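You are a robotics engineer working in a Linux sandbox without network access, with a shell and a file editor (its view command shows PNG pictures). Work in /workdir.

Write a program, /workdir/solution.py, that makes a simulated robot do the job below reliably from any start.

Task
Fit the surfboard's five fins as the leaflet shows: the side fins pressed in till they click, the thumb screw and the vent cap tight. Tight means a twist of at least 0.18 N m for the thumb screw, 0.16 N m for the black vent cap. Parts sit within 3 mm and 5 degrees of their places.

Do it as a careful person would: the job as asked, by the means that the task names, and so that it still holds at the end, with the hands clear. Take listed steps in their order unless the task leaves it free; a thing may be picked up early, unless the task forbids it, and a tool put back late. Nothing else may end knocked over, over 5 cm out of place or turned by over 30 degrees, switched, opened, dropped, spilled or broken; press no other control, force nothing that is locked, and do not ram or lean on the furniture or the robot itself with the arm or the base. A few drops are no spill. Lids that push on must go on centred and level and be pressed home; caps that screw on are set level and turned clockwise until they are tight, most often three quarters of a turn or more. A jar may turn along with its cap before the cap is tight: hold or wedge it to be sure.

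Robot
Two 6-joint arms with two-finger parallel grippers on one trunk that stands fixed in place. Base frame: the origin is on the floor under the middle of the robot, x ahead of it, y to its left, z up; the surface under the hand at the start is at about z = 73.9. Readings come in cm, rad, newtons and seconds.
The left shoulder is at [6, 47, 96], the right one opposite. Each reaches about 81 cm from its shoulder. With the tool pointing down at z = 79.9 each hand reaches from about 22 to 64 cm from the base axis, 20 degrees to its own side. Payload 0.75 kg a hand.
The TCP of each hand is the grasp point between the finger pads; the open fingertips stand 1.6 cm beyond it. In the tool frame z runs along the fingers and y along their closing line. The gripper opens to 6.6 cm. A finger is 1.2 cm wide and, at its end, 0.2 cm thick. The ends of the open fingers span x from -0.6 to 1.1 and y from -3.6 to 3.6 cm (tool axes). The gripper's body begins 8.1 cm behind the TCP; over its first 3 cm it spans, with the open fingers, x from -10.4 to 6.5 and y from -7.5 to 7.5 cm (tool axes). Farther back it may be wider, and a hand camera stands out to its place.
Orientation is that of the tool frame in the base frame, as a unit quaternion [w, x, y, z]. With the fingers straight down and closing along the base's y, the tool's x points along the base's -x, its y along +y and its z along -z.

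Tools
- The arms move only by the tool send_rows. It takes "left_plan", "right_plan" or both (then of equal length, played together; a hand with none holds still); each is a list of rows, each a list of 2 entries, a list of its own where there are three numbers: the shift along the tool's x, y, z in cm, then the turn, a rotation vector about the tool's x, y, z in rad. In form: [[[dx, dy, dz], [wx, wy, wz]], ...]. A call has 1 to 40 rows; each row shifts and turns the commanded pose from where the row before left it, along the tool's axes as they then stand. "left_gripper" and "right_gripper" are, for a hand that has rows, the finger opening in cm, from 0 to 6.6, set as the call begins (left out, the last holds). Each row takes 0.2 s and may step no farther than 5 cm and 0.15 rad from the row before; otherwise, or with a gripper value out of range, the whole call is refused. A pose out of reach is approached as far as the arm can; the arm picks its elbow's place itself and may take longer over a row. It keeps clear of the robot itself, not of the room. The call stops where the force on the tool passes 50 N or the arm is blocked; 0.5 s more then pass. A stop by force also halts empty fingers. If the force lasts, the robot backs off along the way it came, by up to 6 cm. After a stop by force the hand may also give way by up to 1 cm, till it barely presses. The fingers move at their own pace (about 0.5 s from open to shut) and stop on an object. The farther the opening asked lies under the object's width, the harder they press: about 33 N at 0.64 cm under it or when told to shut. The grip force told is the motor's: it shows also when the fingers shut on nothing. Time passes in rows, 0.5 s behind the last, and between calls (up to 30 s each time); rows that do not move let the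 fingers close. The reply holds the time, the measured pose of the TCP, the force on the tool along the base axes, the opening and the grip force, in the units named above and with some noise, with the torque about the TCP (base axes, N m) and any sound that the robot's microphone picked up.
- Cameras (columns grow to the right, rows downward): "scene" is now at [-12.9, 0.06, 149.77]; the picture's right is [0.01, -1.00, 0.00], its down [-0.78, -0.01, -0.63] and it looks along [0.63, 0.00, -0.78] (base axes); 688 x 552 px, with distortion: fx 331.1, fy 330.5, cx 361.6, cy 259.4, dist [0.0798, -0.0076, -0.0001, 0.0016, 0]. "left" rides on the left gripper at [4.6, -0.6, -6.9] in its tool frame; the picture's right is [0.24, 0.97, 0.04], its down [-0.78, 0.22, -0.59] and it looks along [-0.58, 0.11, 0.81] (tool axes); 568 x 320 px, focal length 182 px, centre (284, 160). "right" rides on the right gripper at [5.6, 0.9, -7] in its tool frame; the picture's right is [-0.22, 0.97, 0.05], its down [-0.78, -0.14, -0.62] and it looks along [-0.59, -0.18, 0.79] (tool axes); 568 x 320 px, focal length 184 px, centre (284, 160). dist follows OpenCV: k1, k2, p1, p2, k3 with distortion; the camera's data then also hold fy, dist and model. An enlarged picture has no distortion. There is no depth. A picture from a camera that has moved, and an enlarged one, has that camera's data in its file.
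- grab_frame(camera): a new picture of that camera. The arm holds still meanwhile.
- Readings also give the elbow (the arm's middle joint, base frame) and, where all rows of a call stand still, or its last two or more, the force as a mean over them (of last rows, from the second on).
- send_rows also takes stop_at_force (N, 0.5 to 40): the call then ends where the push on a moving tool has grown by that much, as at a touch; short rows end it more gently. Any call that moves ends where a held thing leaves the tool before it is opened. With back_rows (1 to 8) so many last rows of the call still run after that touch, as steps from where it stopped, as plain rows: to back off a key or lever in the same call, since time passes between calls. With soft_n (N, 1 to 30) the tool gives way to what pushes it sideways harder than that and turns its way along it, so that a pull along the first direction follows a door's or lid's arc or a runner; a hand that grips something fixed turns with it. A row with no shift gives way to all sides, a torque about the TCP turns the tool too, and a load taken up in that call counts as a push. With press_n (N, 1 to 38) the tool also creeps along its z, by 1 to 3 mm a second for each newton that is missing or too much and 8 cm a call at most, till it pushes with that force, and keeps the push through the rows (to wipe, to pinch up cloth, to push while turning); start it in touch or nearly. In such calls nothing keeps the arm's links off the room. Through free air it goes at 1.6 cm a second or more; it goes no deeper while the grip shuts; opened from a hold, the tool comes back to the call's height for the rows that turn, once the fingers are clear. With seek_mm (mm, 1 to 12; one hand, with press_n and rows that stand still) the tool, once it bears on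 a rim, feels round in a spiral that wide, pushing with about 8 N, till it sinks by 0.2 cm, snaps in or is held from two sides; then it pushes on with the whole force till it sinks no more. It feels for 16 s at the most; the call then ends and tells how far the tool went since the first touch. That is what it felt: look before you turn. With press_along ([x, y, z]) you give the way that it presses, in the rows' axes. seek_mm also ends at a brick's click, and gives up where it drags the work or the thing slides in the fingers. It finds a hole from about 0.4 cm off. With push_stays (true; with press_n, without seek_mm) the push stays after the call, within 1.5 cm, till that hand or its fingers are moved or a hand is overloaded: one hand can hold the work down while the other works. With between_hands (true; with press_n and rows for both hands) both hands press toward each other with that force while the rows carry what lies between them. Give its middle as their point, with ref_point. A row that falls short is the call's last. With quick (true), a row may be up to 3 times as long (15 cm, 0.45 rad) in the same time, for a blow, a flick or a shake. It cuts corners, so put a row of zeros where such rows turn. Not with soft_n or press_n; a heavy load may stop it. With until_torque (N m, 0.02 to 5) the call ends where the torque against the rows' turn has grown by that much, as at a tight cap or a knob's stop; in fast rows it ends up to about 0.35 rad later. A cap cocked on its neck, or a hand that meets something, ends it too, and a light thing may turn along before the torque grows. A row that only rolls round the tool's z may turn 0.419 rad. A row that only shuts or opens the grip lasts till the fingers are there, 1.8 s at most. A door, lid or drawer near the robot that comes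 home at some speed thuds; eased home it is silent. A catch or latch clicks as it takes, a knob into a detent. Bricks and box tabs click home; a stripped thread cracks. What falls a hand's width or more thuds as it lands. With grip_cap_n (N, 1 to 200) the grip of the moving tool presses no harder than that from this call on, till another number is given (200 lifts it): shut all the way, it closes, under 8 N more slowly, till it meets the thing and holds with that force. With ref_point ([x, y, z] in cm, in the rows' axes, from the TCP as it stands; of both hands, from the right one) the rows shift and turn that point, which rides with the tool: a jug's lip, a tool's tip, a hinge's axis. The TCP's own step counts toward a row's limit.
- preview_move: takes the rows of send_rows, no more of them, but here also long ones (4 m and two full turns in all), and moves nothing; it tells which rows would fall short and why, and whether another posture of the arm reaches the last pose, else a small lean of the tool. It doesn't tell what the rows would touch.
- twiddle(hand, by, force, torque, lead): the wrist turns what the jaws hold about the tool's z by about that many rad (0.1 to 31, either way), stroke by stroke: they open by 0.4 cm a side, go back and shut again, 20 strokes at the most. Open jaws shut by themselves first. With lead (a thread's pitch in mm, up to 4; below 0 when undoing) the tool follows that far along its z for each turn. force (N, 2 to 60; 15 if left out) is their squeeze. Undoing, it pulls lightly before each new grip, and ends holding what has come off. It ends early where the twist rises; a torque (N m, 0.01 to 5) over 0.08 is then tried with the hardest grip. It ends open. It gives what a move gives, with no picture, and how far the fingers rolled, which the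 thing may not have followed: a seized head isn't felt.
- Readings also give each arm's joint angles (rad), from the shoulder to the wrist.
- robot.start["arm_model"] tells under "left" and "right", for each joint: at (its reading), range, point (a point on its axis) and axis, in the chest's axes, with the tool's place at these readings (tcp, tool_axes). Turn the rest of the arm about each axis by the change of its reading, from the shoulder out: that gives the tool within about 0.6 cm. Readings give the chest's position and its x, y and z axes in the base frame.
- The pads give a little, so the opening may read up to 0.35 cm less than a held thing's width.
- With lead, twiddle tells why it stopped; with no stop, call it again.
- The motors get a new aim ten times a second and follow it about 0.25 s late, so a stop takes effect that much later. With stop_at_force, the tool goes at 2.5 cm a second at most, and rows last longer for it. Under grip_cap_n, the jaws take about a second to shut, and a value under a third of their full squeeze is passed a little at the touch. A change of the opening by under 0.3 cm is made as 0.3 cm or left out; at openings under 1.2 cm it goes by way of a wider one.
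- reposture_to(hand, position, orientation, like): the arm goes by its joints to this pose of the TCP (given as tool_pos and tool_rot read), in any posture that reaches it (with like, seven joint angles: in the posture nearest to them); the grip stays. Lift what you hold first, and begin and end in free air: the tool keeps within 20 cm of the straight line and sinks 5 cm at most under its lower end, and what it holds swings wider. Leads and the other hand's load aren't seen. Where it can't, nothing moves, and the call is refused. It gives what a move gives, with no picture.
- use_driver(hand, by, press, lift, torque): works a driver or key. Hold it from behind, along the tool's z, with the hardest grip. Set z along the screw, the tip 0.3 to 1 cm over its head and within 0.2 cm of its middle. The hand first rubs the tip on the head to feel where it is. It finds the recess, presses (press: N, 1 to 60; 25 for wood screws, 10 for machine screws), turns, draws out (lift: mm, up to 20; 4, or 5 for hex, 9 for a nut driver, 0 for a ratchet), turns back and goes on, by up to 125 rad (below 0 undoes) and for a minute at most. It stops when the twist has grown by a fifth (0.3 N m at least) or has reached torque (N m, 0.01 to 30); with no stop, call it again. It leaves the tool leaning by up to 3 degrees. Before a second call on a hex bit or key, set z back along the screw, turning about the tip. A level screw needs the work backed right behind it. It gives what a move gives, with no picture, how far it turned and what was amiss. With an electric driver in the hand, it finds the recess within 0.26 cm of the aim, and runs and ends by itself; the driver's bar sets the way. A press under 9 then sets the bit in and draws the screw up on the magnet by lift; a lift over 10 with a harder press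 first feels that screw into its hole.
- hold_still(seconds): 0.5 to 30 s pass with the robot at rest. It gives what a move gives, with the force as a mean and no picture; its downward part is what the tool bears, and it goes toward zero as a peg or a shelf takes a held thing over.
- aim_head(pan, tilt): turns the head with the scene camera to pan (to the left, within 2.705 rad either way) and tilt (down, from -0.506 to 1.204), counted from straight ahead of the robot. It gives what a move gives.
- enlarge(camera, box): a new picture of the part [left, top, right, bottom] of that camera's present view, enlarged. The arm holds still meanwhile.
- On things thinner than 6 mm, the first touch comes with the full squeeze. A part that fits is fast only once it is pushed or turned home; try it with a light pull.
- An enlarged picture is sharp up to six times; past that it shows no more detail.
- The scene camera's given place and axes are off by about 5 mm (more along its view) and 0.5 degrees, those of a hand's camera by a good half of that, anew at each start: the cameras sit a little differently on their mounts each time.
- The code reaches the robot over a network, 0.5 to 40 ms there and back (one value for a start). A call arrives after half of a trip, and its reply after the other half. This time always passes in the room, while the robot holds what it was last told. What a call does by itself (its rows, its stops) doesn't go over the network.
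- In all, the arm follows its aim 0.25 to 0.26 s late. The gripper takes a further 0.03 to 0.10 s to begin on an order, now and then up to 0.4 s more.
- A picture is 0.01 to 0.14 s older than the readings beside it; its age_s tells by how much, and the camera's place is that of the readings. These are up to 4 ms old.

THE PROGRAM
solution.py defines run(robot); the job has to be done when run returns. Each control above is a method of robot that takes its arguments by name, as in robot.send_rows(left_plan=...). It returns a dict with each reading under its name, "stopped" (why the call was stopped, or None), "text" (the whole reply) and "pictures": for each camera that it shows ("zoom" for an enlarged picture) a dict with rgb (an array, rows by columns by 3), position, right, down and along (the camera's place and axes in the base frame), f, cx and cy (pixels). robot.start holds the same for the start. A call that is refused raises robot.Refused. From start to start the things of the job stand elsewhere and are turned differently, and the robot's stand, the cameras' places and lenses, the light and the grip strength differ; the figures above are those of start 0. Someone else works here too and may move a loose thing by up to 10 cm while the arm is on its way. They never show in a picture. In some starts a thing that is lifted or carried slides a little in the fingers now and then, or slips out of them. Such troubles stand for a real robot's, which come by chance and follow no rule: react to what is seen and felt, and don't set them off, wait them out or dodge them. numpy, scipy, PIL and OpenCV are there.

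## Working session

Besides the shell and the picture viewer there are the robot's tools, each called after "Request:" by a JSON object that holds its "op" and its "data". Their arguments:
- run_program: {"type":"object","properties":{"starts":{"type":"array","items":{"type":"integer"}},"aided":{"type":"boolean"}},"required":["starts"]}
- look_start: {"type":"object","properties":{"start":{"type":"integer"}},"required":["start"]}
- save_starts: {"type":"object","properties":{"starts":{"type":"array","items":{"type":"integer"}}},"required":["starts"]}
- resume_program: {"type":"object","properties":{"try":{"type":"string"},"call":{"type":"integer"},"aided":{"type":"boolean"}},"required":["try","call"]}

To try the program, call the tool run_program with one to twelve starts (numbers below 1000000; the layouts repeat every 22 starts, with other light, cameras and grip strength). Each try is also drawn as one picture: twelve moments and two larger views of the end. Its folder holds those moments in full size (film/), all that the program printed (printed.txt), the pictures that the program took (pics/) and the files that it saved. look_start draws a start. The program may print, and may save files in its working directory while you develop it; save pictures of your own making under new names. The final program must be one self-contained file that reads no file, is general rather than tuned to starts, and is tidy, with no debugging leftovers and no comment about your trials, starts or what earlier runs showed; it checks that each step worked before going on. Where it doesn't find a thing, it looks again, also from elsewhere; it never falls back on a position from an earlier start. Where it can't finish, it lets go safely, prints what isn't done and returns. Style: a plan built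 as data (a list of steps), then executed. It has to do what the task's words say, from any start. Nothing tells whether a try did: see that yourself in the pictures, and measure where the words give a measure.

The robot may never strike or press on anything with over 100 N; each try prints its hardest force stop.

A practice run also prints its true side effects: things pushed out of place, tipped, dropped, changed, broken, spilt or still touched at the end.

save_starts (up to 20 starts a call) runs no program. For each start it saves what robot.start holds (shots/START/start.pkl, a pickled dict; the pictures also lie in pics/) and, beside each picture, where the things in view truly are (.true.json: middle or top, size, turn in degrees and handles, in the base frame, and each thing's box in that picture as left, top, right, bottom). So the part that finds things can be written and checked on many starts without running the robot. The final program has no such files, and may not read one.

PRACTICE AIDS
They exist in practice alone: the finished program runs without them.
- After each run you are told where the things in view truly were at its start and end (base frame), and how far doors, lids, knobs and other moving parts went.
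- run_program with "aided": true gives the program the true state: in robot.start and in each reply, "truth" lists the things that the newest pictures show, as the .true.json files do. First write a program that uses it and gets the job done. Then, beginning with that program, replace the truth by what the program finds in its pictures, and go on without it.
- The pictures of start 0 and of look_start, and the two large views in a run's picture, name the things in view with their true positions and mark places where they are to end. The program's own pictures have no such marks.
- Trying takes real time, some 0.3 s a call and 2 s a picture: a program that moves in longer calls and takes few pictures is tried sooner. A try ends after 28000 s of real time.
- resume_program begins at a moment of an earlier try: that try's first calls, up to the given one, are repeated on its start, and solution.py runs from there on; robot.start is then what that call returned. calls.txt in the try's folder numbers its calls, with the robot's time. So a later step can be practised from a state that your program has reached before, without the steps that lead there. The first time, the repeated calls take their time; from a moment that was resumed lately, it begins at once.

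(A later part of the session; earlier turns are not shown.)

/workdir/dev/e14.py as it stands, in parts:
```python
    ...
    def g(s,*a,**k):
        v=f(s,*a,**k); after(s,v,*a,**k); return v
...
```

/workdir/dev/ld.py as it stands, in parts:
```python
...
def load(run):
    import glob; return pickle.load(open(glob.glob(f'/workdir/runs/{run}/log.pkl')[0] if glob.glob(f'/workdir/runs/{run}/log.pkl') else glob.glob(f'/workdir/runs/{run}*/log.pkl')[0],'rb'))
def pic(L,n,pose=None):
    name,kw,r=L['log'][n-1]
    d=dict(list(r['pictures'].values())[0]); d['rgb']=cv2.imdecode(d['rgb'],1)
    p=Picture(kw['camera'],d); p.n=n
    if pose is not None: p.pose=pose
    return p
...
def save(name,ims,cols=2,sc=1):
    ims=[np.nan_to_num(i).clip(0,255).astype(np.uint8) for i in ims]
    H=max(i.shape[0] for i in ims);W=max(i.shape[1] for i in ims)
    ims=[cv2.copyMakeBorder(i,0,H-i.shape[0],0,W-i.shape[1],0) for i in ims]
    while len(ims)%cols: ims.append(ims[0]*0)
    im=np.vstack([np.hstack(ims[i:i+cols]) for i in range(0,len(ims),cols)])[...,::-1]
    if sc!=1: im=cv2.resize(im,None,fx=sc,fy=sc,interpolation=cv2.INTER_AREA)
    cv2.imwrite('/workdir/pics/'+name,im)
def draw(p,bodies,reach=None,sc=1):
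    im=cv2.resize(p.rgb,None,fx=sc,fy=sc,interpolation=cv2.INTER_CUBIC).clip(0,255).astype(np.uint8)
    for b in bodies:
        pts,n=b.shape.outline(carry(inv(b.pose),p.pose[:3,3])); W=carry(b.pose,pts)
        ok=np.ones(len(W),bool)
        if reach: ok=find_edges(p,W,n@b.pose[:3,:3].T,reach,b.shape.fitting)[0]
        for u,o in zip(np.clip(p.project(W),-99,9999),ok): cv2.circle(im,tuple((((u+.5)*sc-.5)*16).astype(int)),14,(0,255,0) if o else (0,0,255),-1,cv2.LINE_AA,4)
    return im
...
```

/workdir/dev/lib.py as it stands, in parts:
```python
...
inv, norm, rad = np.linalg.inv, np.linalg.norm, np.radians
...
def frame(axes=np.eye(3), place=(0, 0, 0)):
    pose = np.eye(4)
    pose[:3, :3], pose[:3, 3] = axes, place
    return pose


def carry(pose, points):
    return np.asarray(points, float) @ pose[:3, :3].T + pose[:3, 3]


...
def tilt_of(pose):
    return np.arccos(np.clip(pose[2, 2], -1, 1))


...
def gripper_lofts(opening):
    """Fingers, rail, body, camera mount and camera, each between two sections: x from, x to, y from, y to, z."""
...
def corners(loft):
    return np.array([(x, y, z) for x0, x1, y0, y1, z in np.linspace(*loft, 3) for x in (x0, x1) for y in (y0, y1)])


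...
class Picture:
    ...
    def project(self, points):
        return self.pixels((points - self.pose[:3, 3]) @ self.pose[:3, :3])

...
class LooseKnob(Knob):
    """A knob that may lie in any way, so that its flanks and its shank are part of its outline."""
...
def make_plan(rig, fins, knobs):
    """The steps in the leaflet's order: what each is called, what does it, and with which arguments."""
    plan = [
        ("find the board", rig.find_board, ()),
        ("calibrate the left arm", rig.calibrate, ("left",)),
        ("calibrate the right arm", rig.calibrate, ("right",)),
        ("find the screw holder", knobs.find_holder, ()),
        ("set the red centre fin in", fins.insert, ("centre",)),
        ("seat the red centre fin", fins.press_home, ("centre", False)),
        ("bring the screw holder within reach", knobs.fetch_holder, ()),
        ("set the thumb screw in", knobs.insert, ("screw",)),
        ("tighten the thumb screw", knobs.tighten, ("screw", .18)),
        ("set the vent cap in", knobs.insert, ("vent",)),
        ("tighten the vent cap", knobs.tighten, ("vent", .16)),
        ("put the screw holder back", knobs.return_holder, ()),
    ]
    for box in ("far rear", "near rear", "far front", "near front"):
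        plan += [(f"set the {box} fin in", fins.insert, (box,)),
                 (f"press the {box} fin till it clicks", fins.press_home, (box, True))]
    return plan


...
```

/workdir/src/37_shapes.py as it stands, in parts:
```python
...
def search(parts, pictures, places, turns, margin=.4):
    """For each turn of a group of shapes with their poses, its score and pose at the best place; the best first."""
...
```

```bash
cd /workdir && cat src/30_picture.py && sed -n '1,75p' src/37_shapes.py
```

```text
# ---------------------------------------------------------------- pictures

class Picture:
    """A picture and its camera; pose is the camera's, as told at first and corrected later."""

    def __init__(self, camera, data):
        self.camera, self.rgb = camera, np.array(data["rgb"], np.float32, order="C")
        left, _, right = np.linalg.svd(np.array([data["right"], data["down"], data["along"]]).T)
        self.told = self.pose = frame(left @ right, data["position"])
        self.focal = np.array([data["f"], data.get("fy", data["f"])])
        self.centre = np.array([data["cx"], data["cy"]]) - .5
        self.dist = data.get("dist")
        self.size = np.array(self.rgb.shape[1::-1])

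    def pixels(self, seen):
        """Pixels of points given in the camera's frame."""
        flat = seen[..., :2] / np.maximum(seen[..., 2:], .05)
        if self.dist is not None:
            k1, k2, p1, p2, k3 = self.dist
            square = np.minimum((flat ** 2).sum(-1, keepdims=True), 3)
            flat = (flat * (1 + square * (k1 + square * (k2 + square * k3))
                            + 2 * (flat @ [p2, p1])[..., None]) + square * [p2, p1])
        return flat * self.focal + self.centre

    def project(self, points):
        return self.pixels((points - self.pose[:3, 3]) @ self.pose[:3, :3])

    def rays(self, pixels):
        flat = (pixels - self.centre) / self.focal
        return unit(np.concatenate([flat, np.ones_like(flat[..., :1])], -1) @ self.pose[:3, :3].T)

    def slopes(self, points):
        """How the points' pixels change as the points move: n by 2 by 3."""
        steps = self.project(points[:, None] + .01 * np.eye(3)) - self.project(points)[:, None]
        return steps.transpose(0, 2, 1) / .01

    def box_round(self, points, most=6.):
        """The box to enlarge so that it shows the points."""
        pixels = np.clip(self.project(points), 0, self.size)
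        low, high = pixels.min(0), pixels.max(0)
        half = self.size / 2 * np.clip(((high - low) / self.size).max(), 1 / most, .98)
        middle = np.clip((low + high) / 2, half, self.size - half - 1)
        return [int(value) for value in (*(middle - half), *(middle + half))]

    def hide(self, points):
        """Blank what the hull of the points covers."""
        seen = carry(inv(self.pose), points)
        pixels = self.pixels(seen[seen[:, 2] > .5]).round().astype(np.int32)
        if len(pixels) > 2:
            cv2.fillConvexPoly(self.rgb, cv2.convexHull(pixels), (np.nan,) * 3)


def sample(image, pixels):
    """The image's values at the pixels; not a number outside it."""
    flat = np.clip(pixels.reshape(-1, 2), -9, 9999).astype(np.float32)
    block = np.resize(flat, (len(flat) // 1024 + 1, 1024, 2))
    values = cv2.remap(image, block, None, cv2.INTER_LINEAR, borderValue=(np.nan,) * 4)
    return values.reshape(-1, *image.shape[2:])[:len(flat)].reshape(pixels.shape[:-1] + image.shape[2:])


def blurred(image, sigma):
    return cv2.GaussianBlur(image.astype(np.float32), (0, 0), sigma)


def find_edges(picture, points, normals, reach, fitting):
    """Seek each outline point's edge across the outline, up to reach cm away.

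    fitting(inside, outside) rates the colours on both sides from 0 to 1. Gives which points
    have an edge, the edges' pixels and the directions sought in."""
    slopes, starts = picture.slopes(points), picture.project(points)
    sight = points - picture.pose[:3, 3]
    along = unit(np.einsum("nij,nj->ni", slopes, np.cross(sight, normals)))
    across = along[:, ::-1] * [1, -1]
    per_cm = np.einsum("ni,nij,nj->n", across, slopes, normals)
    across *= np.sign(per_cm)[:, None]
    span = np.clip(reach * picture.focal[0] / norm(sight, axis=1), 2, 70)
    steps = np.arange(-np.ceil(span.max()) - 5, np.ceil(span.max()) + 5.1, .5)
    lines = starts[:, None] + steps[:, None] * across[:, None]
    before, middle, after = (sample(picture.rgb, lines + k * along[:, None]) for k in (-1, 0, 1))
    colours, lengthwise = (before + middle + after) / 3, after - before
    inside, outside = colours[:, 2:-14], colours[:, 14:-2]
    change = np.nan_to_num(norm(colours[:, 10:-6] - colours[:, 6:-10], axis=2))
    aslant = norm(lengthwise[:, 9:-7] + lengthwise[:, 7:-9], axis=2) / 2 > .6 * change + 3
    peak = (change >= np.roll(change, 1, 1)) & (change >= np.roll(change, -1, 1)) & ~aslant
    near = np.maximum(1 - .6 * (steps[8:-8] / span[:, None]) ** 2, 0) * (abs(steps[8:-8]) <= span[:, None])
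    fit = np.nan_to_num(fitting(inside, outside))
    score = peak * (fit > .3) * (change > 8) * fit * np.sqrt(change) * near
    rows, best = np.arange(len(points)), score.argmax(1)
    window = colours[rows[:, None], best[:, None] + np.arange(3, 14)]
    first, jump = window[:, :2].mean(1), window[:, -2:].mean(1) - window[:, :2].mean(1)
    share = np.einsum("nkc,nc->nk", window[:, 2:-2] - first[:, None], jump) / ((jump ** 2).sum(1) + 1)[:, None]
    fine = 1.75 - np.clip(share, -.2, 1.2).sum(1) / 2
    found = (score[rows, best] > 0) & (abs(fine) < 1.2) & (sight @ picture.pose[:3, 2] > .5)
    return found, starts + (steps[best + 8] + fine)[:, None] * across, across


class Body:
    """Something whose pose is fitted, expected near a pose with a spread (cm and rad) on its axes."""

    def __init__(self, shape, pose, spread=None):
        self.shape, self.pose, self.expected = shape, pose, pose
        self.spread = None if spread is None else np.repeat(spread, 6 // len(spread))
        self.seen, self.doubt = {}, None


def fit_outlines(pictures, bodies, reaches, camera_spread=None):
    """Move the free bodies, and the cameras named in camera_spread, till outlines lie on edges.

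    Each body's seen then holds, by camera, the share of its outline that lies on an edge, and
    doubt its pose's covariance. Gives the free cameras as bodies."""
    cameras = {p.camera: Body(None, p.pose, camera_spread[p.camera])
               for p in pictures if p.camera in (camera_spread or {})}
    free = [body for body in (*bodies, *cameras.values()) if body.spread is not None]
    column = {body: slice(6 * k, 6 * k + 6) for k, body in enumerate(free)}
    pairs = [(p, body) for p, body in itertools.product(pictures, bodies) if body in column or p.camera in cameras]
    prior = np.zeros((6 * len(free),) * 2)
    for body in free:
        axes = np.kron(np.eye(2), body.expected[:3, :3])
        prior[column[body], column[body]] = axes @ np.diag(body.spread ** -2.) @ axes.T
    for reach in reaches:
        matches = []
        for picture, body in pairs:
            points, normals = body.shape.outline(carry(inv(body.pose), picture.pose[:3, 3]))
            found, edges, across = find_edges(picture, carry(body.pose, points), normals @ body.pose[:3, :3].T,
                                              reach, body.shape.fitting)
            matches.append((picture, body, points[found], edges[found], across[found], len(points)))
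        for attempt in range(5):
            normal = prior.copy()
            pull = prior @ np.concatenate([gap(body.pose, body.expected) for body in free])
            for body in bodies:
                body.seen = {}
            for picture, body, points, edges, across, count in matches:
                places = carry(body.pose, points)
                slope = np.einsum("ni,nij->nj", across, picture.slopes(places))
                miss = ((edges - picture.project(places)) * across).sum(1)
                per_cm = picture.focal[0] / norm(places - picture.pose[:3, 3], axis=1)
                noise = np.hypot(.4, body.shape.ROUGH * per_cm)
                tolerance = np.maximum(noise, reach * per_cm * .5 * .7 ** attempt)
                weight = .15 / noise ** 2 / (1 + (miss / tolerance / 1.5) ** 2) ** 2
                slopes = np.zeros((len(points), len(prior)))
                for mover, sign in ((body, 1), (cameras.get(picture.camera), -1)):
                    if mover in column:
                        slopes[:, column[mover]] = sign * np.c_[slope, np.cross(places - mover.pose[:3, 3], slope)]
                normal += slopes.T @ (slopes * weight[:, None])
                pull += slopes.T @ (miss * weight)
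                share = (abs(miss) < 2.5 * noise).sum() / count
                body.seen[picture.camera] = max(share, body.seen.get(picture.camera, 0))
            doubt = inv(normal)
            for body in free:
                body.pose = nudged(body.pose, (doubt @ pull)[column[body]])
                body.doubt = doubt[column[body], column[body]]
            for picture in pictures:
                if picture.camera in cameras:
                    picture.pose = cameras[picture.camera].pose
    return cameras


def rim(line, across, half, radius=0., step=.3):
    """Both edges of a slab's rim: rows of place, outward normal, face normal and rounding."""
    rows = []
    for start, end in itertools.pairwise(np.asarray(line, float)):
        outward, count = unit(np.cross(end - start, across)), int(norm(end - start) / step) + 1
        for k, side in itertools.product(range(count), (1, -1)):
            place = start + (end - start) * (k + .5) / count - radius * outward + side * (half - radius) * across
            rows.append([*place, *outward, *(side * across), radius])
    return rows


def ring(middle, radius, count=24):
    angles = np.linspace(0, 2 * np.pi, count + 1)[:, None]
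    return middle + radius / np.cos(np.pi / count) * (np.cos(angles) * X + np.sin(angles) * Y)


def ramp(values, zero, one):
    return np.clip((values - zero) / (one - zero), 0, 1)


def weighted_median(values, weights):
    order = np.argsort(values)
    return values[order[np.searchsorted(np.cumsum(weights[order]), weights.sum() / 2)]]


def hue_purity_light(colours):
    red, green, blue = np.moveaxis(colours, -1, 0)
    light = colours.max(-1)
    hue = np.degrees(np.arctan2(3 ** .5 * (green - blue), 2 * red - green - blue))
    return hue, (light - colours.min(-1)) / (light + 8), light


class Solid:
    """A shape given by its edges."""

    ROUGH = .02         # how far its outline may be off
    CREASES = False     # whether edges inside its outline show too
    SURE = .72          # with this share of its outline on edges, no other pose is tried

    def __init__(self, name, size, edges):
        self.name, self.size = name, size
        edges = np.array(edges)
        self.points, self.rounding = size * edges[:, :3], size * edges[:, 9]
        self.outward, self.faces = edges[:, 3:6], edges[:, 6:9]

    def outline(self, eye):
        """The points of the outline seen from eye, and their normals across the view."""
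        rim_seen, face_seen = (((eye - self.points) * normals).sum(1) - self.rounding
                               for normals in (self.outward, self.faces))
        shown = (rim_seen * face_seen < 0) | (self.CREASES & (face_seen > 0))
        normals = unit(np.cross(eye - self.points, np.cross(self.outward, self.faces)))
        normals *= np.sign((normals * (self.outward + (rim_seen * face_seen < 0)[:, None] * self.faces)).sum(1))[:, None]
        return (self.points + self.rounding[:, None] * normals)[shown], normals[shown]

    def fitting(self, inside, outside):
        return ramp(norm(inside - outside, axis=-1), 4, 24)

    def standing_out(self, inside, outside):
        """Rate an outline by the likenesses on its two sides."""
        return inside - outside


class Fin(Solid):
    """The origin is the middle of the tab's top."""

    # The blade's outline from the foot of its leading edge on, in shares of its base and height.
    BLADE = np.array([(-.491, 0), (-.128, .56), (-.065, .646), (.018, .726), (.113, .791), (.51, .988),
                      (.574, 1.001), (.649, .986), (.736, .927), (.735, .882), (.581, .742), (.523, .658),
                      (.454, .462), (.436, .376), (.436, .278), (.488, 0)])
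    # Base, height, thickness, and the tab's length, depth and thickness.
    KINDS = {"red": [12.63, 13.33, .79, 11.07, 1.58, .65], "orange": [10.89, 11.06, .645, 6.9, 1.4, .45],
             "yellow": [8.24, 8.4, .645, 4.9, 1.4, .45]}
    HUES = {"red": (-25, 15), "orange": (5, 32), "yellow": (35, 65)}
    PLATE = -11, -5.1, .89, .38     # of the red fin: from, to, half width, thickness
```

```bash
cd /workdir && sed -n '128,223p' src/37_shapes.py; cat dev/e14.py; cat dev/q14.py
```

```text
        self.radius, self.height, self.depth, self.stored, self.entry = size * np.array(self.KINDS[name])
        self.CREASES, self.thick, self.title = name == "screw", 2 * self.radius, self.TITLES[name]

    def likeness(self, colours):
        _, purity, light = hue_purity_light(colours)
        return ramp(light, 110, 60) if self.name == "vent" else ramp(purity, .4, .2)

    def fitting(self, inside, outside):
        if self.name == "screw":
            return super().fitting(inside, outside)
        return ramp(outside.max(-1) / (inside.max(-1) + 5), 1.1, 2) * ramp(inside.max(-1), 150, 90)

    def resting(self, tilt):
        """Its pose on a level face: on its tip or, with a tilt (degrees), on its head."""
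        height = self.radius * np.sin(rad(tilt)) + self.height / 2 * abs(np.cos(rad(tilt))) if tilt else self.depth
        return frame(turn(rad(tilt) * Y), height * Z)


class LooseKnob(Knob):
    """A knob that may lie in any way, so that its flanks and its shank are part of its outline."""

    SHANKS = {"screw": .23, "vent": .5}     # radii
    SPREAD, SURE = (.3, .04), 1.

    def outline(self, eye):
        points, normals = super().outline(eye)
        under = -self.height / 2
        levels = np.r_[np.linspace(.1 - self.depth, under - .45, 7), under / 2, 0, -under / 2]
        heights, sides = np.tile(levels, 2)[:, None], np.repeat([[1], [-1]], len(levels), 0) * unit(np.cross(Z, eye))
        flanks = sides * np.where(heights > under, self.radius, self.size * self.SHANKS[self.name]) + heights * Z
        past_head = flanks + (eye - flanks) * (under - heights) / (eye[2] - heights)
        shown = (norm(past_head[:, :2], axis=1) > .97 * self.radius) | (self.CREASES and eye[2] < under)
        return np.r_[points, flanks[shown]], np.r_[normals, sides[shown]]

    def likeness(self, colours):
        return colours

    def standing_out(self, inside, outside):
        return self.fitting(inside, outside)


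class Block(Solid):
    """The screw holder; the origin is the middle of its top, with the vent cap toward x."""

    CREASES = True
    LENGTH, WIDTH, HEIGHT = 12, 5, 2.4
    SEATS = {"screw": -3, "vent": 3}

    def __init__(self, size):
        half = np.array([self.LENGTH, self.WIDTH, self.HEIGHT]) / 2
        edges = rim(half * [(1, 1, -1), (-1, 1, -1), (-1, -1, -1), (1, -1, -1), (1, 1, -1)], Z, half[2])
        for end in ([(-1, 0, -2), (-1, 0, 0)], [(1, 0, 0), (1, 0, -2)]):
            edges += rim(half * end, Y, half[1])
        super().__init__("screw holder", size, edges)
        self.thick, self.depth, self.title = size * self.WIDTH, size * self.HEIGHT, self.name

    def likeness(self, colours):
        return colours

    def standing_out(self, inside, outside):
        return self.fitting(inside, outside) * ramp(hue_purity_light(inside)[1], .8, .6)

    def fitting(self, inside, outside):
        wooden = ramp((inside[..., 0] - inside[..., 2]) / (inside.max(-1) + 8), .08, .22)
        return wooden * super().fitting(inside, outside)


def search(parts, pictures, places, turns, margin=.4):
    """For each turn of a group of shapes with their poses, its score and pose at the best place; the best first."""
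    views = [(shape, seat, picture, blurred(shape.likeness(picture.rgb), 1.))
             for (shape, seat), picture in itertools.product(parts, pictures)]

    def scores(axes, spots, count, apart):
        total = 0
        for shape, seat, picture, likeness in views:
            pose = frame(axes) @ seat
            points, normals = shape.outline(carry(inv(pose), picture.pose[:3, 3] - spots.mean(0)))
            some = np.linspace(0, len(points) - 1, count + 2).astype(int)[1:-1]
            inside, outside = (sample(likeness, picture.project(carry(pose, (points + k * normals)[some]) + spots[:, None]))
                               for k in (-apart, apart))
            total = total + np.nan_to_num(shape.standing_out(inside, outside)).mean(1) / len(views)
        return total

    found = []
    for axes in turns:
        likely = places[np.argsort(scores(axes, places, 8, 1.5 * margin))[-100:]]
        fine = scores(axes, likely, 40, margin)
        found.append((fine.max(), frame(axes, likely[fine.argmax()])))
    return sorted(found, key=lambda each: -each[0])


def grid(low, high, height, cell):
    xs, ys = (np.arange(a, b + 1e-6, cell) for a, b in zip(low, high))
    return np.stack(np.broadcast_arrays(xs[:, None], ys, height), -1)




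def _wrap(cls,name,after):
    f=getattr(cls,name)
    def g(s,*a,**k):
        v=f(s,*a,**k); after(s,v,*a,**k); return v
    setattr(cls,name,g)
_wrap(Part,'bear',lambda s,v,mouth,force,deeper,aside=(0,0): dbg('#%d'%SPY.n,'f',force,np.array(aside) if any(aside) else '',g6(gap(mouth,s.pose)),'F',np.round(s.arm.reading('contact_force')).astype(int)))
_wrap(Part,'sink',lambda s,v,mouth,*a: dbg('sink',s.shape.name,v,s.depth(mouth)))
_wrap(Part,'clasp',lambda s,v,arm: dbg('take #%d'%SPY.n,s.shape.name,arm.side,p6(s.seat),arm.reading('width')))
def _stroke(s,knob,hold,torque,f=KnobWork.stroke):
    felt=s.felt; n,p,q=len(felt),knob.pose[:3,3],knob.arm.joints()[5]; f(s,knob,hold,torque); dbg('stroke',q-knob.arm.joints()[5],carry(inv(knob.arm.pose()),p),'h',s.height-s.rig.board[2,3],*[round(100*x) for x in felt[n:]])
KnobWork.stroke=_stroke
def _sih(s,viewer,*a,f=Part.see_in_hand):
    b=s.seat; n=len(_fits); f(s,viewer,*a); dbg('held #%d'%SPY.n,s.shape.name,'slid',g6(gap(frame(place=Z),s.seat@inv(b)@frame(place=Z))),'local',viewer and viewer.local[:3],len(_fits)-n,*[np.array(list(x['bodies'][0][6].values())) for x in (_fits[n],max(_fits[n:],key=lambda x:sum(x['bodies'][0][6].values())))])
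Part.see_in_hand=_sih
_wrap(KnobWork,'plan_move',lambda s,v,*a: dbg('plan',v[0],p6(v[1]),carry(inv(s.rig.board),v[2][:3,3])))
_wrap(FinWork,'set_in',lambda s,v,fin,box: dbg('in',box,'tilt',np.degrees(tilt_of(v))))
_wrap(FinWork,'way_out',lambda s,v,*a: dbg('drawn',norm(gap(v[0],v[1])[:3])))
_wrap(FinWork,'misfit',lambda s,v,shape,box: dbg('final',box,v is not None and g6(v),s.clicked))
_pt=FinWork.press_on_top
def _press(s,*a):
    b=Arm.bear
    def bb(arm,goals,force,point): b(arm,goals,force,point); dbg('top',force,(arm.pose()@frame(place=(.3,0,1.65)))[:3,3]-point,arm.reading('contact_force'))
    Arm.bear=bb
    try: _pt(s,*a)
    finally: Arm.bear=b
FinWork.press_on_top=_press
def _gr(s,fin,arm,grip,see,f=FinWork.grasp):
    if s.taken:
        h=fin.pose@grip; T=min((t for t in SPY.truth if fin.shape.name in t['name']),key=lambda t:norm(t['centre']-carry(fin.pose,fin.shape.spot(.1,.4))),default=None) if SPY.truth else None; p=fin.shape.points
        dbg('FALLEN',p6(fin.pose),T and (carry(fin.pose,(p.min(0)+p.max(0))/2)-T['centre']),arm.side,'F' if by_faces(grip) else 'E',np.degrees(np.arccos(-h[2,2])),s.rig.room(arm,h,opening_for(grip),s.obstacles()))
    return f(s,fin,arm,grip,see)
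FinWork.grasp=_gr
def steps(r,plan):
    for title,action,args in plan:
        def act(*a):
            try: action(*a)
            except Trouble as t: dbg('TROUBLE #%d'%SPY.n,t,[f.name for f in _tb.extract_tb(t.__traceback__)][1:]); raise
        dbg('STEP #%d'%SPY.n,title)
        if not carry_out(r,title,act,args): let_go(r); print('GAVE UP',title); return dbg('GAVE UP')
    dbg('DONE'); print('DONE')

MODE=set()
def _tk(r,name):
    r.look('scene'); return [t for t in SPY.truth or [] if ('thumb' if name=='screw' else 'cap') in t['name']]
def _kp(k,name,f=KnobWork.pick):
    knob=f(k,name); r=k.rig; arm=r.left
    if name not in MODE: return knob
    MODE.remove(name); h=arm.pose(); u=RNG.uniform()
    if u<.75: g=shifted(h,np.r_[RNG.normal(0,.4,2),RNG.uniform(0,4)])
    else: g=shifted(h,np.r_[RNG.uniform(0,.45)*(k.rim_of(name)-h[:3,3])[:2]*(0,1),r.board[2,3]+9-h[2,3]]); arm.move(shifted(h,(g-h)[2,3]*Z))
    arm.move(g,1.); last=knob.pose
    r.carried=None; knob.put(last); arm.move(shifted(g,np.r_[RNG.normal(0,.3,2),.5])@frame(turn(RNG.normal(0,.12)*Y)),.5,grip=knob.shape.thick+.4); arm.grip(0)
    raise Trouble('DROP knob')
def _fk(k,knob,name):
    s=knob.shape; dbg('FOUND #%d'%SPY.n,type(s).__name__,carry(inv(k.rig.board),knob.pose[:3,3]),'tilt',np.degrees(tilt_of(knob.pose)),[(carry(knob.pose,(s.height/2-s.depth)/2*Z)-t['centre'],t['tilt']) for t in _tk(k.rig,name)])
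_wrap(KnobWork,'find_knob',_fk)
_wrap(KnobWork,'grip_on',lambda k,g,knob: dbg('GRIP swing',np.degrees(np.arctan2(g[2,0],-g[2,2])),'lean',180-np.degrees(tilt_of(knob.pose@g))))
_wrap(KnobWork,'tighten',lambda k,v,name,*a: dbg('TIGHT',[(t['centre']-k.rim_of(name),t['tilt']) for t in _tk(k.rig,name)]))
KnobWork.pick=_kp
def run(robot):
    global RNG
    RNG=np.random.default_rng(int(abs(robot.start['left_tool_pos'][0])*1e4)+SEED); MODE.update(['screw','vent'])
    r=Rig(robot); w=FinWork(r); k=KnobWork(r,w)
    steps(r,make_plan(r,w,k)[:11])
SEED=0
from q13 import *
import copy
ims=[]
for run,L,d,(r,w,k) in cases():
    if d['T'][0]['centre'][1]<-12: continue
    t0=time.time()
    a,b=pic(L,d['ref'],r.head),pic(L,d['now'],r.head); shape=LooseKnob(d['name'],r.size)
    ch=blurred(norm(blurred(a.rgb-b.rgb,1),axis=2)>15,4)
    places=grid((22,-10),(66,56),0,.25).reshape(-1,3); places[:,2]=ground(r,w,k,places)
    P=[pic(L,*x) for x in d['pics']]; found=[]
    for tilt in (0,30,55,92,180):
        seat=shape.resting(rad(tilt)); likely=places[sample(ch,b.project(places+seat[:3,3]))>.5]
        if len(likely): found+=[(s,p@seat) for s,p in search([(shape,seat)],P[:1],likely,turn(rad(np.arange(0,360,20 if tilt%180 else 360))[:,None]*Z),.2)]
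    if not found: print(run,d['name'],'no change'); continue
    found.sort(key=lambda x:-x[0]); fits=[]; eye=P[1].pose
    for j,(s,g) in enumerate(found):
        body=Body(shape,g,(.3,.15)); P[1].pose=eye
        fit_outlines(P,[body,*r.landmarks()],(.6,.4,.25,.15),{P[1].camera:(.15,.004)})
        fits.append((np.mean(list(body.seen.values())),j,body,P[1].pose))
    fits.sort(key=lambda x:-x[0]); s,j,body,P[1].pose=fits[0]; T=d['T'][0]
    alt=next((f for f in fits if f[2].pose[:3,2]@body.pose[:3,2]<.9 or norm(gap(f[2].pose,body.pose)[:3])>1),fits[0])
    print(run[9:],d['name'],'rank',j,np.array(list(body.seen.values())).round(2),'tilt %d true %d'%(np.degrees(tilt_of(body.pose)),T['tilt']),'err',(carry(body.pose,(shape.height/2-shape.depth)/2*Z)-T['centre']).round(1),'alt %.2f/%.2f tilt %d'%(alt[0],s,np.degrees(tilt_of(alt[2].pose))),'%.0fs'%(time.time()-t0))
    for p in P:
        C=np.array(T['centre']); c=p.project(C); kk=80/(2.8*p.focal[0]/norm(C-p.pose[:3,3])); M=np.array([[kk,0,80-kk*c[0]],[0,kk,80-kk*c[1]]])
        im=cv2.warpAffine(draw(p,[body],.15),M,(160,160)); cv2.putText(im,run[9:]+d['name'][0],(2,12),0,.45,(255,0,255),1); ims.append(im)
save('a.png',ims,12)
```

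```bash
cd /workdir && cat dev/dbg.py; cat dev/q13.py | head -40; for s in 1 5 6 8 15 16 17 18 21; do echo "== $s"; grep -E "^(FOUND|TROUBLE|GRIP|take.*(screw|vent) left|GAVE|DONE)" runs/052_start$s/out.txt | grep -v -E "^take.*\]\[ *-[0-9.]+ +-?0\.[0-9]* +-?1(79|80)" | cut -c1-130 | sed 's/array//' | tail -n +3 | head -9; done
```

```text
# ================= development only
import pickle as _pk, time as _time, os as _os, traceback as _tb
np.set_printoptions(precision=2, suppress=True, linewidth=250)
_out = None
def dbg(*a):
    global _out
    if _out is None: _out = open('out.txt', 'w')
    print(' '.join(' '.join(('%.2f' % x) if isinstance(x, float) else str(x) for x in a).split()), file=_out, flush=True)
def g6(v): return str(np.asarray(v[:3])) + str(np.degrees(v[3:]).round(1))
def p6(M): return str(M[:3, 3]) + str(Rotation.from_matrix(M[:3, :3]).as_euler('ZYX', True).round(1))
class Spy:
    def __init__(s, robot):
        s._r = robot; s.start = robot.start; s.Refused = robot.Refused; s.n = 0; s.truth = robot.start.get('truth'); s.log = []
    def __getattr__(s, name):
        def call(**kw):
            r = getattr(s._r, name)(**kw); s.n += 1
            if r.get('truth') is not None: s.truth = r['truth']
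            k = dict(r); k['pictures'] = {c: {a: (cv2.imencode('.jpg', b, [cv2.IMWRITE_JPEG_QUALITY, 97, cv2.IMWRITE_JPEG_SAMPLING_FACTOR, cv2.IMWRITE_JPEG_SAMPLING_FACTOR_444])[1] if a == 'rgb' else b) for a, b in p.items()} for c, p in r.get('pictures', {}).items()}
            s.log.append((name, kw, k))
            if name not in ('grab_frame', 'enlarge'):
                extra = [l for l in r['text'].split('\n') if not l.startswith(('left_', 'right_', 'chest', 'head', 'clock', 'left joints', 'right joints'))]
                if extra: dbg('   #%d' % s.n, name, extra)
            return r
        return call
SPY = None
_fit = fit_outlines
_fits = []
def fit_outlines(pictures, bodies, reaches, camera_spread=None):
    before = [p.pose for p in pictures]; start = [b.pose for b in bodies]
    cams = _fit(pictures, bodies, reaches, camera_spread)
    if SPY: _fits.append(dict(n=SPY.n, pics=[(p.n, p.camera, b, p.pose) for p, b in zip(pictures, before)], reaches=reaches, cs=camera_spread,
        bodies=[(type(b.shape).__name__, getattr(b.shape, 'name', '')+'!'*getattr(b.shape,'seated',0), getattr(b.shape, 'size', None), s0, b.pose, b.spread, dict(b.seen)) for b, s0 in zip(bodies, start)]))
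    return cams
_pi = Picture.__init__
def _pinit(s, camera, data): _pi(s, camera, data); s.n = SPY.n if SPY else 0
Picture.__init__ = _pinit
_bi = Boxes.__init__
def _binit(s, size): _bi(s, size); s.size = size
Boxes.__init__ = _binit
def st(arm, tag=''):
    dbg('#%d' % SPY.n, tag, arm.side[0], arm.pose()[:3, 3], 'lead', (arm.lead * 1e3).round().astype(int), 'F', arm.reading('contact_force'), 'T', arm.reading('ft_torque'), 'w', arm.reading('width'), arm.reading('finger_force'))
def tr(name):
    return [(t['centre'], t.get('yaw'), t.get('tilt'), t['foot_top_z']) for t in (SPY.truth or []) if name in t['name']]
_run = run
def run(robot):
    global SPY
    SPY = Spy(robot)
    try: _run(SPY)
    except Exception: dbg(_tb.format_exc()); print(_tb.format_exc().strip().split(chr(10))[-1])
    finally:
        dbg('cpu', _time.process_time()); _pk.dump(dict(start=robot.start, log=SPY.log, fits=_fits), open('log.pkl', 'wb'))
def show_cal(r,full=False):
    dbg('size',round(r.size,4)*100,'board',p6(r.board),'bench',r.bench,'head',r.errors[5:11])
    for s,a in r.arms.items(): dbg(s,'off',np.degrees(a.offset),'flex',np.degrees(a.flex),'eye',g6(gap(r.told_eyes[s],a.eye)))
    res=[]
    for camera,joints,pose,w in r.sightings:
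        arm=r.arms.get(camera); e=arm.forward(joints+arm.hidden(joints))@arm.eye if arm else r.head
        m=gap(e,r.board@frame(pose[:3,:3],pose[:3,3]*r.size)); res.append('%s%.1f'%(camera[0],norm(w@m)))
    dbg('res',*res)
import io as _io, base64 as _b64, zlib as _zl
class _P(_pk.Pickler):
    def persistent_id(s, o):
        if isinstance(o, Spy): return 'SPY'
        if isinstance(o, type) and globals().get(o.__name__) is o and o.__module__ == __name__: return o.__name__
        if isinstance(o, np.ndarray) and o.ndim == 3 and o.size > 1e5: return 'NONE'
class _U(_pk.Unpickler):
    def persistent_load(s, k): return None if k == 'NONE' else globals()[k]
def ck(tag, *objs):
    f = _io.BytesIO(); _P(f).dump((SPY.n + SPY.base, objs)); open('ck_%d_%s.bin' % (SPY.n + SPY.base, tag.replace(' ', '_')), 'wb').write(_b64.b64encode(_zl.compress(f.getvalue())))
def restore():
    SPY.base, objs = _U(_io.BytesIO(_zl.decompress(_b64.b64decode(CK)))).load(); return objs
Spy.base = 0
from ld import *
import glob,time,sys
class LooseKnob(Knob):
    SHANKS={'screw':.23,'vent':.5}
    def outline(self, eye):
        points, normals = super().outline(eye)
        side, under = unit(np.cross(Z, eye)), -self.height / 2
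        heights = np.tile(np.r_[np.linspace(.1 - self.depth, under - .45, 7), np.linspace(under, -under, 5)[1:-1]], 2)[:, None]
        sides = np.repeat([side, -side], 10, 0)
        flanks = sides * np.where(heights > under, self.radius, self.size*self.SHANKS[self.name]) + heights * Z
        passing = flanks + (eye - flanks) * (under - heights) / (eye[2] - heights)
        shown = (heights[:, 0] > under) | (self.CREASES and eye[2] < under) | (norm(passing[:, :2], axis=1) > self.radius)
        return np.r_[points, flanks[shown]], np.r_[normals, sides[shown]]
    def likeness(self,c): return c
    def standing_out(self,i,o): return self.fitting(i,o)
    def resting(self,tilt):
        return frame(turn(tilt*Y),(self.radius*np.sin(tilt)+self.height/2*abs(np.cos(tilt)) if tilt else self.depth)*Z)
def ground(r,w,k,points):
    h=r.ground(points)
    for top,half in ((w.holder,(7.5,15)),(k.block.pose,(6,2.5))):
        h=np.maximum(h,(abs(carry(inv(top),points)[:,:2])<r.size*np.array(half)).all(1)*top[2,3])
    return h
def cases():
    for f in sorted(glob.glob('../runs/05[01]_*/drops.pkl')):
        run=f.split('/')[-2]; L=load(run)
        for i,d in enumerate(pickle.load(open(f,'rb'))):
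            if d['pics']: yield run,L,d,ckload(run,i)[:3]
if __name__=='__main__':
  ims=[]
  for run,L,d,(r,w,k) in cases():
    a,b=pic(L,d['ref'],r.head),pic(L,d['now'],r.head)
    ch=blurred(cv2.erode(ramp(norm(blurred(a.rgb-b.rgb,.7),axis=2),8,25),np.ones((3,3))),3)
    places=grid((22,-10),(66,56),0,.25).reshape(-1,3); places[:,2]=ground(r,w,k,places)
    px=b.project(places+1.3*Z); c=np.nan_to_num(sample(ch,px)); t=b.project(np.array(d['T'][0]['centre'])); o=[]
    for _ in range(4):
        j=c.argmax(); o.append((round(float(c[j]),2),int(norm(px[j]-t)))); c[norm(px-px[j],axis=1)<12]=0
    print(run,d['name'],o)
    if len(ims)<6: ims+= [b.rgb,np.repeat(255*ch[...,None],3,2)]
  save('a.png',ims,3,.6)
== 1
TROUBLE #211 DROP knob ['insert', '_kp']
FOUND #225 LooseKnob [ 9.65 -10.54 -7.97] tilt 179.03 [(([-0.03, -0.14, -0.04]), 180)]
TROUBLE #227 the thumb screw lies out of reach ['insert', '_kp', 'pick', 'g', 'grip_on']
FOUND #240 LooseKnob [ 9.63 -10.53 -7.98] tilt 178.77 [(([-0.03, -0.13, -0.05]), 180)]
TROUBLE #242 the thumb screw lies out of reach ['insert', '_kp', 'pick', 'g', 'grip_on']
FOUND #255 LooseKnob [ 9.63 -10.57 -7.91] tilt 178.53 [(([-0.08, -0.13, 0.02]), 180)]
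TROUBLE #257 the thumb screw lies out of reach ['insert', '_kp', 'pick', 'g', 'grip_on']
FOUND #270 LooseKnob [ 9.64 -10.53 -7.98] tilt 179.00 [(([-0.03, -0.13, -0.05]), 180)]
TROUBLE #272 the thumb screw lies out of reach ['insert', '_kp', 'pick', 'g', 'grip_on']
== 5
TROUBLE #209 DROP knob ['insert', '_kp']
FOUND #220 Knob [10.48 -7.67 3.45] tilt 0.00 [(([ 0.2 , -0.5 , -0.18]), 0)]
GRIP swing -0.01 lean 0.00
FOUND #529 Knob [ 4.39 -7.51 3.1 ] tilt 0.00 [(([ 0.23, -0.41, -0.17]), 0)]
GRIP swing 0.00 lean 0.00
TROUBLE #559 DROP knob ['insert', '_kp']
FOUND #572 LooseKnob [ -8.96 -14.91 1.43] tilt 52.99 [(([ 0.32, -0.3 , -0.2 ]), 51)]
GRIP swing 0.00 lean 53.10
TROUBLE #586 the left hand does not hold the vent cap ['insert', '_kp', 'pick', 'g', 'clasp', 'check_hold']
== 6
TROUBLE #223 DROP knob ['insert', '_kp']
FOUND #236 LooseKnob [ 11.55 -21.86 -8.21] tilt 58.70 [(([ 0.31, 0.74, -0.3 ]), 62)]
GRIP swing -50.00 lean 9.41
take #260 screw left [ 0.07 -0.09 0.97][-179.7 -49.6 179.8] 2.48
TROUBLE #274 the thumb screw has to be taken anew from its top ['insert']
FOUND #288 LooseKnob [-12.74 -7.24 1.36] tilt 30.85 [(([-0.6 , 1.68, -0.57]), 62)]
GRIP swing 0.00 lean 31.40
TROUBLE #294 the thumb screw is not to be seen where it was ['insert', '_kp', 'pick', 'see_knob', 'measure']
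FOUND #308 LooseKnob [-12.75 -7.28 1.45] tilt 62.36 [(([-0.41, 0.85, -0.08]), 62)]
== 8
TROUBLE #210 DROP knob ['insert', '_kp']
FOUND #223 LooseKnob [11.83 -6.07 3.67] tilt 45.20 [(([ 1.11, -0.82, -0.69]), 93)]
GRIP swing -10.00 lean 35.36
TROUBLE #229 the thumb screw is not to be seen where it was ['insert', '_kp', 'pick', 'see_knob', 'measure']
FOUND #244 LooseKnob [11.84 -6.03 3.63] tilt 43.65 [(([ 1.09, -0.88, -0.75]), 93)]
GRIP swing -10.00 lean 33.85
TROUBLE #257 the thumb screw is not to be seen where it was ['insert', '_kp', 'pick', 'see_knob', 'measure']
FOUND #272 LooseKnob [11.86 -6.14 3.76] tilt 51.54 [(([ 1.15, -0.13, -0.51]), 93)]
GRIP swing 0.00 lean 51.54
== 15
TROUBLE #205 DROP knob ['insert', '_kp']
FOUND #218 LooseKnob [ 13.69 -12.58 -8.36] tilt 178.65 [(([-0.53, 0.16, 0.1 ]), 180)]
GRIP swing 170.00 lean 11.35
take #247 screw left [ 0.29 -0.36 1.16][60.3 4.5 9.4] 2.24
TROUBLE #257 the thumb screw has to be taken anew from its top ['insert']
FOUND #271 LooseKnob [-11.39 -6.3 0.59] tilt 178.73 [(([-0.78, 0.05, 0.35]), 180)]
GRIP swing -140.00 lean 38.76
take #297 screw left [-0.11 0.03 1.79][ 89.8 0.1 -40.2] 2.28
TROUBLE #310 the thumb screw has to be taken anew from its top ['insert']
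== 16
TROUBLE #192 DROP knob ['insert', '_kp']
FOUND #205 LooseKnob [ 9.1 -14.24 -8.35] tilt 174.16 [(([-0.27, 0.8 , 0.38]), 93)]
GRIP swing -140.00 lean 44.14
TROUBLE #211 the thumb screw is not to be seen where it was ['insert', '_kp', 'pick', 'see_knob', 'measure']
FOUND #226 LooseKnob [ 9.15 -14.19 -8.45] tilt 168.75 [(([-0.22, 0.61, 0.27]), 93)]
TROUBLE #228 the thumb screw lies out of reach ['insert', '_kp', 'pick', 'g', 'grip_on']
FOUND #241 LooseKnob [ 9.12 -14.2 -8.32] tilt 169.13 [(([-0.24, 0.65, 0.4 ]), 93)]
TROUBLE #243 the thumb screw lies out of reach ['insert', '_kp', 'pick', 'g', 'grip_on']
FOUND #256 LooseKnob [ 8.89 -14.54 -7.7 ] tilt 37.99 [(([ 0.1 , 0.99, -0.64]), 93)]
== 17
TROUBLE #213 DROP knob ['insert', '_kp']
FOUND #227 LooseKnob [ 8.46 -21.36 -7.72] tilt 87.31 [(([-0.51, 0.56, -0.06]), 93)]
GRIP swing 40.00 lean 47.53
TROUBLE #241 the left hand does not hold the thumb screw ['insert', '_kp', 'pick', 'g', 'clasp', 'check_hold']
FOUND #254 LooseKnob [ 9.15 -20.88 -7.63] tilt 29.10 [(([-1.29, -0.75, -0.76]), 93)]
GRIP swing 20.00 lean 9.82
take #282 screw left [ 0.28 -0.1 1.29][ -16. -19.2 -174.3] 2.29
TROUBLE #303 something has slipped out of the left hand ['insert', 'set_in', 'feel_in', 'move', 'move', 'follow', 'drive']
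TROUBLE #315 the thumb screw is not to be seen where it fell ['insert', '_kp', 'pick', 'g', 'find_knob', 'measure']
== 18
TROUBLE #233 DROP knob ['insert', '_kp']
FOUND #247 LooseKnob [ 1.17 -2.05 1.31] tilt 95.90 [(([0.32, 0.33, 0.01]), 93)]
TROUBLE #249 the thumb screw lies out of reach ['insert', '_kp', 'pick', 'g', 'grip_on']
FOUND #262 LooseKnob [ 1.17 -2.07 1.31] tilt 96.01 [(([0.3 , 0.32, 0.01]), 93)]
TROUBLE #264 the thumb screw lies out of reach ['insert', '_kp', 'pick', 'g', 'grip_on']
FOUND #277 LooseKnob [ 0.99 -2.27 1.26] tilt 59.60 [(([ 1.04, -1.2 , -0.67]), 93)]
TROUBLE #279 the thumb screw lies out of reach ['insert', '_kp', 'pick', 'g', 'grip_on']
FOUND #292 LooseKnob [ 1.17 -2.03 1.27] tilt 96.17 [(([ 0.33, 0.33, -0.02]), 93)]
TROUBLE #294 the thumb screw lies out of reach ['insert', '_kp', 'pick', 'g', 'grip_on']
== 21
TROUBLE #197 DROP knob ['insert', '_kp']
FOUND #210 LooseKnob [ 6.39 -6.48 3.39] tilt 94.74 [(([-0.17, -0.47, 0.09]), 93)]
GRIP swing -120.00 lean 25.28
take #234 screw left [-0.15 0.02 1.55][ 0.2 -60. -0.3] 2.25
TROUBLE #248 the thumb screw has to be taken anew from its top ['insert']
FOUND #262 LooseKnob [-11.57 -7.05 1.1 ] tilt 93.70 [(([ 0.04, -0.6 , 0.09]), 93)]
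GRIP swing -50.00 lean 43.57
take #288 screw left [0.14 0.02 1.29][ 179.2 -50. -179.8] 2.21
TROUBLE #300 the thumb screw has to be taken anew from its top ['insert']
```

```bash
cd /workdir/dev && cat > q20.py <<'EOF'
from ld import *
import re,glob,sys,time
def cases(runs):
    for d in sorted(sum((glob.glob('../runs/%s_start*'%a) for a in runs),[])):
        run=d.split('/')[-1]; t=open(d+'/out.txt').read(); L=None; seen=[]
        for m in re.finditer(r'FOUND #(\d+) LooseKnob',t):
            L=L or load(run); n=int(m[1]); name='vent' if 'set the vent' in t[:m.start()] else 'screw'
            F=[f for f in L['fits'] if f['n']==n]
            T=[x for x in L['log'][n][2].get('truth') or [] if ('thumb' if name=='screw' else 'cap') in x['name']]
            if not T or any(norm(np.array(T[0]['centre'])-s)<.25 for s in seen): continue
            seen.append(np.array(T[0]['centre']))
            yield run,L,n,name,F,T[0]
def crop(p,bodies,C,tag,S=150):
    c=p.project(C); kk=S/2/(2.6*p.focal[0]/norm(C-p.pose[:3,3])); M=np.array([[kk,0,S/2-kk*c[0]],[0,kk,S/2-kk*c[1]]])
    im=cv2.warpAffine(draw(p,bodies,.15),M,(S,S)); cv2.putText(im,tag,(2,12),0,.42,(255,0,255),1); return im
if __name__=='__main__':
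  ims=[]
  for run,L,n,name,F,T in cases(sys.argv[1:]):
    f=max(F,key=lambda f:np.mean(list(f['bodies'][0][6].values()))); b=f['bodies'][0]
    shape=LooseKnob(name,b[2]); tilt=np.degrees(tilt_of(b[4]))
    print(run[9:],n,name,np.array(list(b[6].values())).round(2),'tilt %d true %d'%(tilt,T['tilt']),'BAD'*bool(abs(tilt-T['tilt'])>12))
    for k,cam,_,pose in f['pics']: ims.append(crop(pic(L,k,pose),[],np.array(T['centre']),'%s %d/%d'%(run[9:],tilt,T['tilt'])))
  save('a.png',ims,10)
EOF
python q20.py 052
```

```text
1 225 screw [0.82 0.63] tilt 179 true 180 
10 253 screw [0.67 0.31] tilt 39 true 0 BAD
10 273 screw [0.88 0.83] tilt 92 true 93 
10 322 screw [0.85 0.68] tilt 57 true 62 
10 667 vent [0.98 1.  ] tilt 1 true 0 
13 247 screw [0.88 0.91] tilt 1 true 0 
13 678 vent [0.93 0.9 ] tilt 0 true 0 
15 218 screw [0.82 0.81] tilt 178 true 180 
15 271 screw [0.74 0.78] tilt 178 true 180 
15 324 screw [0.75 0.77] tilt 177 true 180 
15 431 screw [0.81 0.74] tilt 176 true 180 
16 205 screw [0.6  0.58] tilt 174 true 93 BAD
17 227 screw [0.59 0.54] tilt 87 true 93 
18 247 screw [0.74 0.64] tilt 95 true 93 
2 218 screw [0.88 0.88] tilt 1 true 0 
2 2128 vent [0.76 0.76] tilt 178 true 180 
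2 2182 vent [0.83 0.89] tilt 90 true 93 
21 210 screw [0.8  0.74] tilt 94 true 93 
21 262 screw [0.84 0.76] tilt 93 true 93 
21 314 screw [0.83 0.74] tilt 44 true 62 BAD
21 749 vent [0.88 1.  ] tilt 0 true 0 
5 572 vent [0.98 1.  ] tilt 52 true 51 
6 236 screw [0.8  0.61] tilt 58 true 62 
6 288 screw [0.86 0.77] tilt 30 true 62 BAD
8 223 screw [0.58 0.67] tilt 45 true 93 BAD
8 333 screw [0.74 0.  ] tilt 15 true 180 BAD
```

View /workdir/pics/a.png

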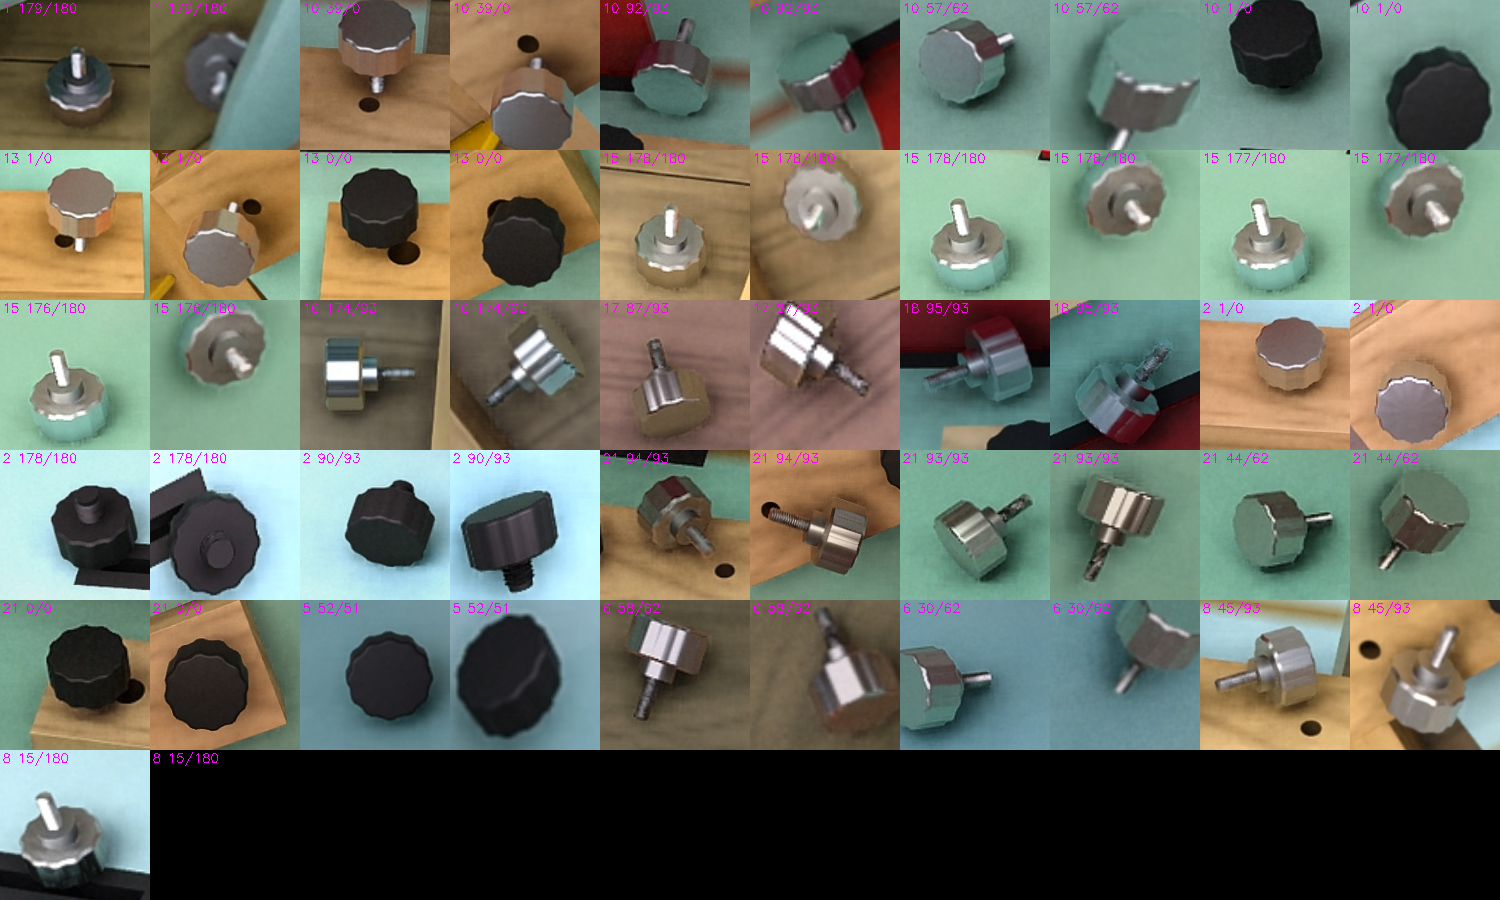

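```bash
cd /workdir/dev && sed -n '116,128p' ../src/37_shapes.py; cat > q21.py <<'EOF'
# collect the cases once
from q20 import *
import q13
out=[]
def hide(p,L,k):
    r=next(x[2] for x in L['log'][k::-1] if 'left_tool_pos' in x[2])
    for side in ('left','right'):
        if p.camera in (side,):
            w,x,y,z=r[side+'_tool_rot']; H=frame(Rotation.from_quat([x,y,z,w]).as_matrix(),r[side+'_tool_pos'])
            H=p.pose@inv(p.told)@H
            for loft in gripper_lofts(r[side+'_width'])[:4]: p.hide(carry(H,corners(loft)))
    return p
for run,L,n,name,F,T in cases(['052']):
    f=F[0]; P=[hide(pic(L,k,b),L,k) for k,cam,b,_ in f['pics']]; head=P[0].pose
    wide=[k+1 for k,(nm,kw,r) in enumerate(L['log'][:n-2]) if nm=='enlarge' and kw['camera']=='scene']
    now=wide[-1]; same=[k for k in wide if L['log'][k-1][1]['box']==L['log'][now-1][1]['box']]
    t=open('../runs/%s/out.txt'%run).read(); s0=int(re.search(r'STEP #(\d+) set the '+('thumb' if name=='screw' else 'vent'),t)[1])
    ref=next(k for k in same if k>s0)
    block=[g for g in L['fits'] if g['n']<n and g['bodies'][0][0]=='Block'][-1]['bodies'][0][4]
    T0=[x for x in L['log'][n-2][2].get('truth') or [] if ('thumb' if name=='screw' else 'cap') in x['name']]
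    out.append(dict(tag=run[2:3]+'_'+run[9:]+name[0],name=name,size=f['bodies'][0][2],board=f['bodies'][1][4],block=block,fh=None,P=P,ref=pic(L,ref,head),now=pic(L,now,head),T=(T0 or [T])[0]))
    if T0 and (T0[0]['tilt']!=T['tilt'] or T0[0]['centre']!=T['centre']): print('moving',out[-1]['tag'],T0[0]['centre'],T0[0]['tilt'],T['centre'],T['tilt'])
for run,L,d,(r,w,k) in q13.cases():
    if d['T'][0]['centre'][1]<-8: continue
    out.append(dict(tag=run[2:3]+'_'+run[9:]+d['name'][0],name=d['name'],size=r.size,board=r.board,block=k.block.pose,fh=w.holder,P=[hide(pic(L,*x),L,x[0]) for x in d['pics']],ref=pic(L,d['ref'],r.head),now=pic(L,d['now'],r.head),T=d['T'][0]))
pickle.dump(out,open('/tmp/knobcases.pkl','wb')); print(len(out))
EOF
python q21.py; nproc
```

```text
    """The thumb screw or the vent cap; the origin is the middle of its head."""

    ROUGH = .04
    # The head's radius and height, how far below its middle the tip is, that middle's height over
    # the holder's top, and how far the tip goes into its hole before the thread begins.
    KINDS = {"screw": [1.22, 1.25, 2.58, 1.18, .97], "vent": [1.38, 1.38, 1.9, .82, .73]}
    TITLES = {"screw": "thumb screw", "vent": "vent cap"}
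    SPREAD = (.4, .4, .05, .01, .01, .001)      # of its pose about where it is expected

    def __init__(self, name, size):
        radius, height = self.KINDS[name][:2]
        super().__init__(name, size, rim(ring(0 * Z, radius, 36), Z, height / 2, .05))
        self.radius, self.height, self.depth, self.stored, self.entry = size * np.array(self.KINDS[name])
50
2
```

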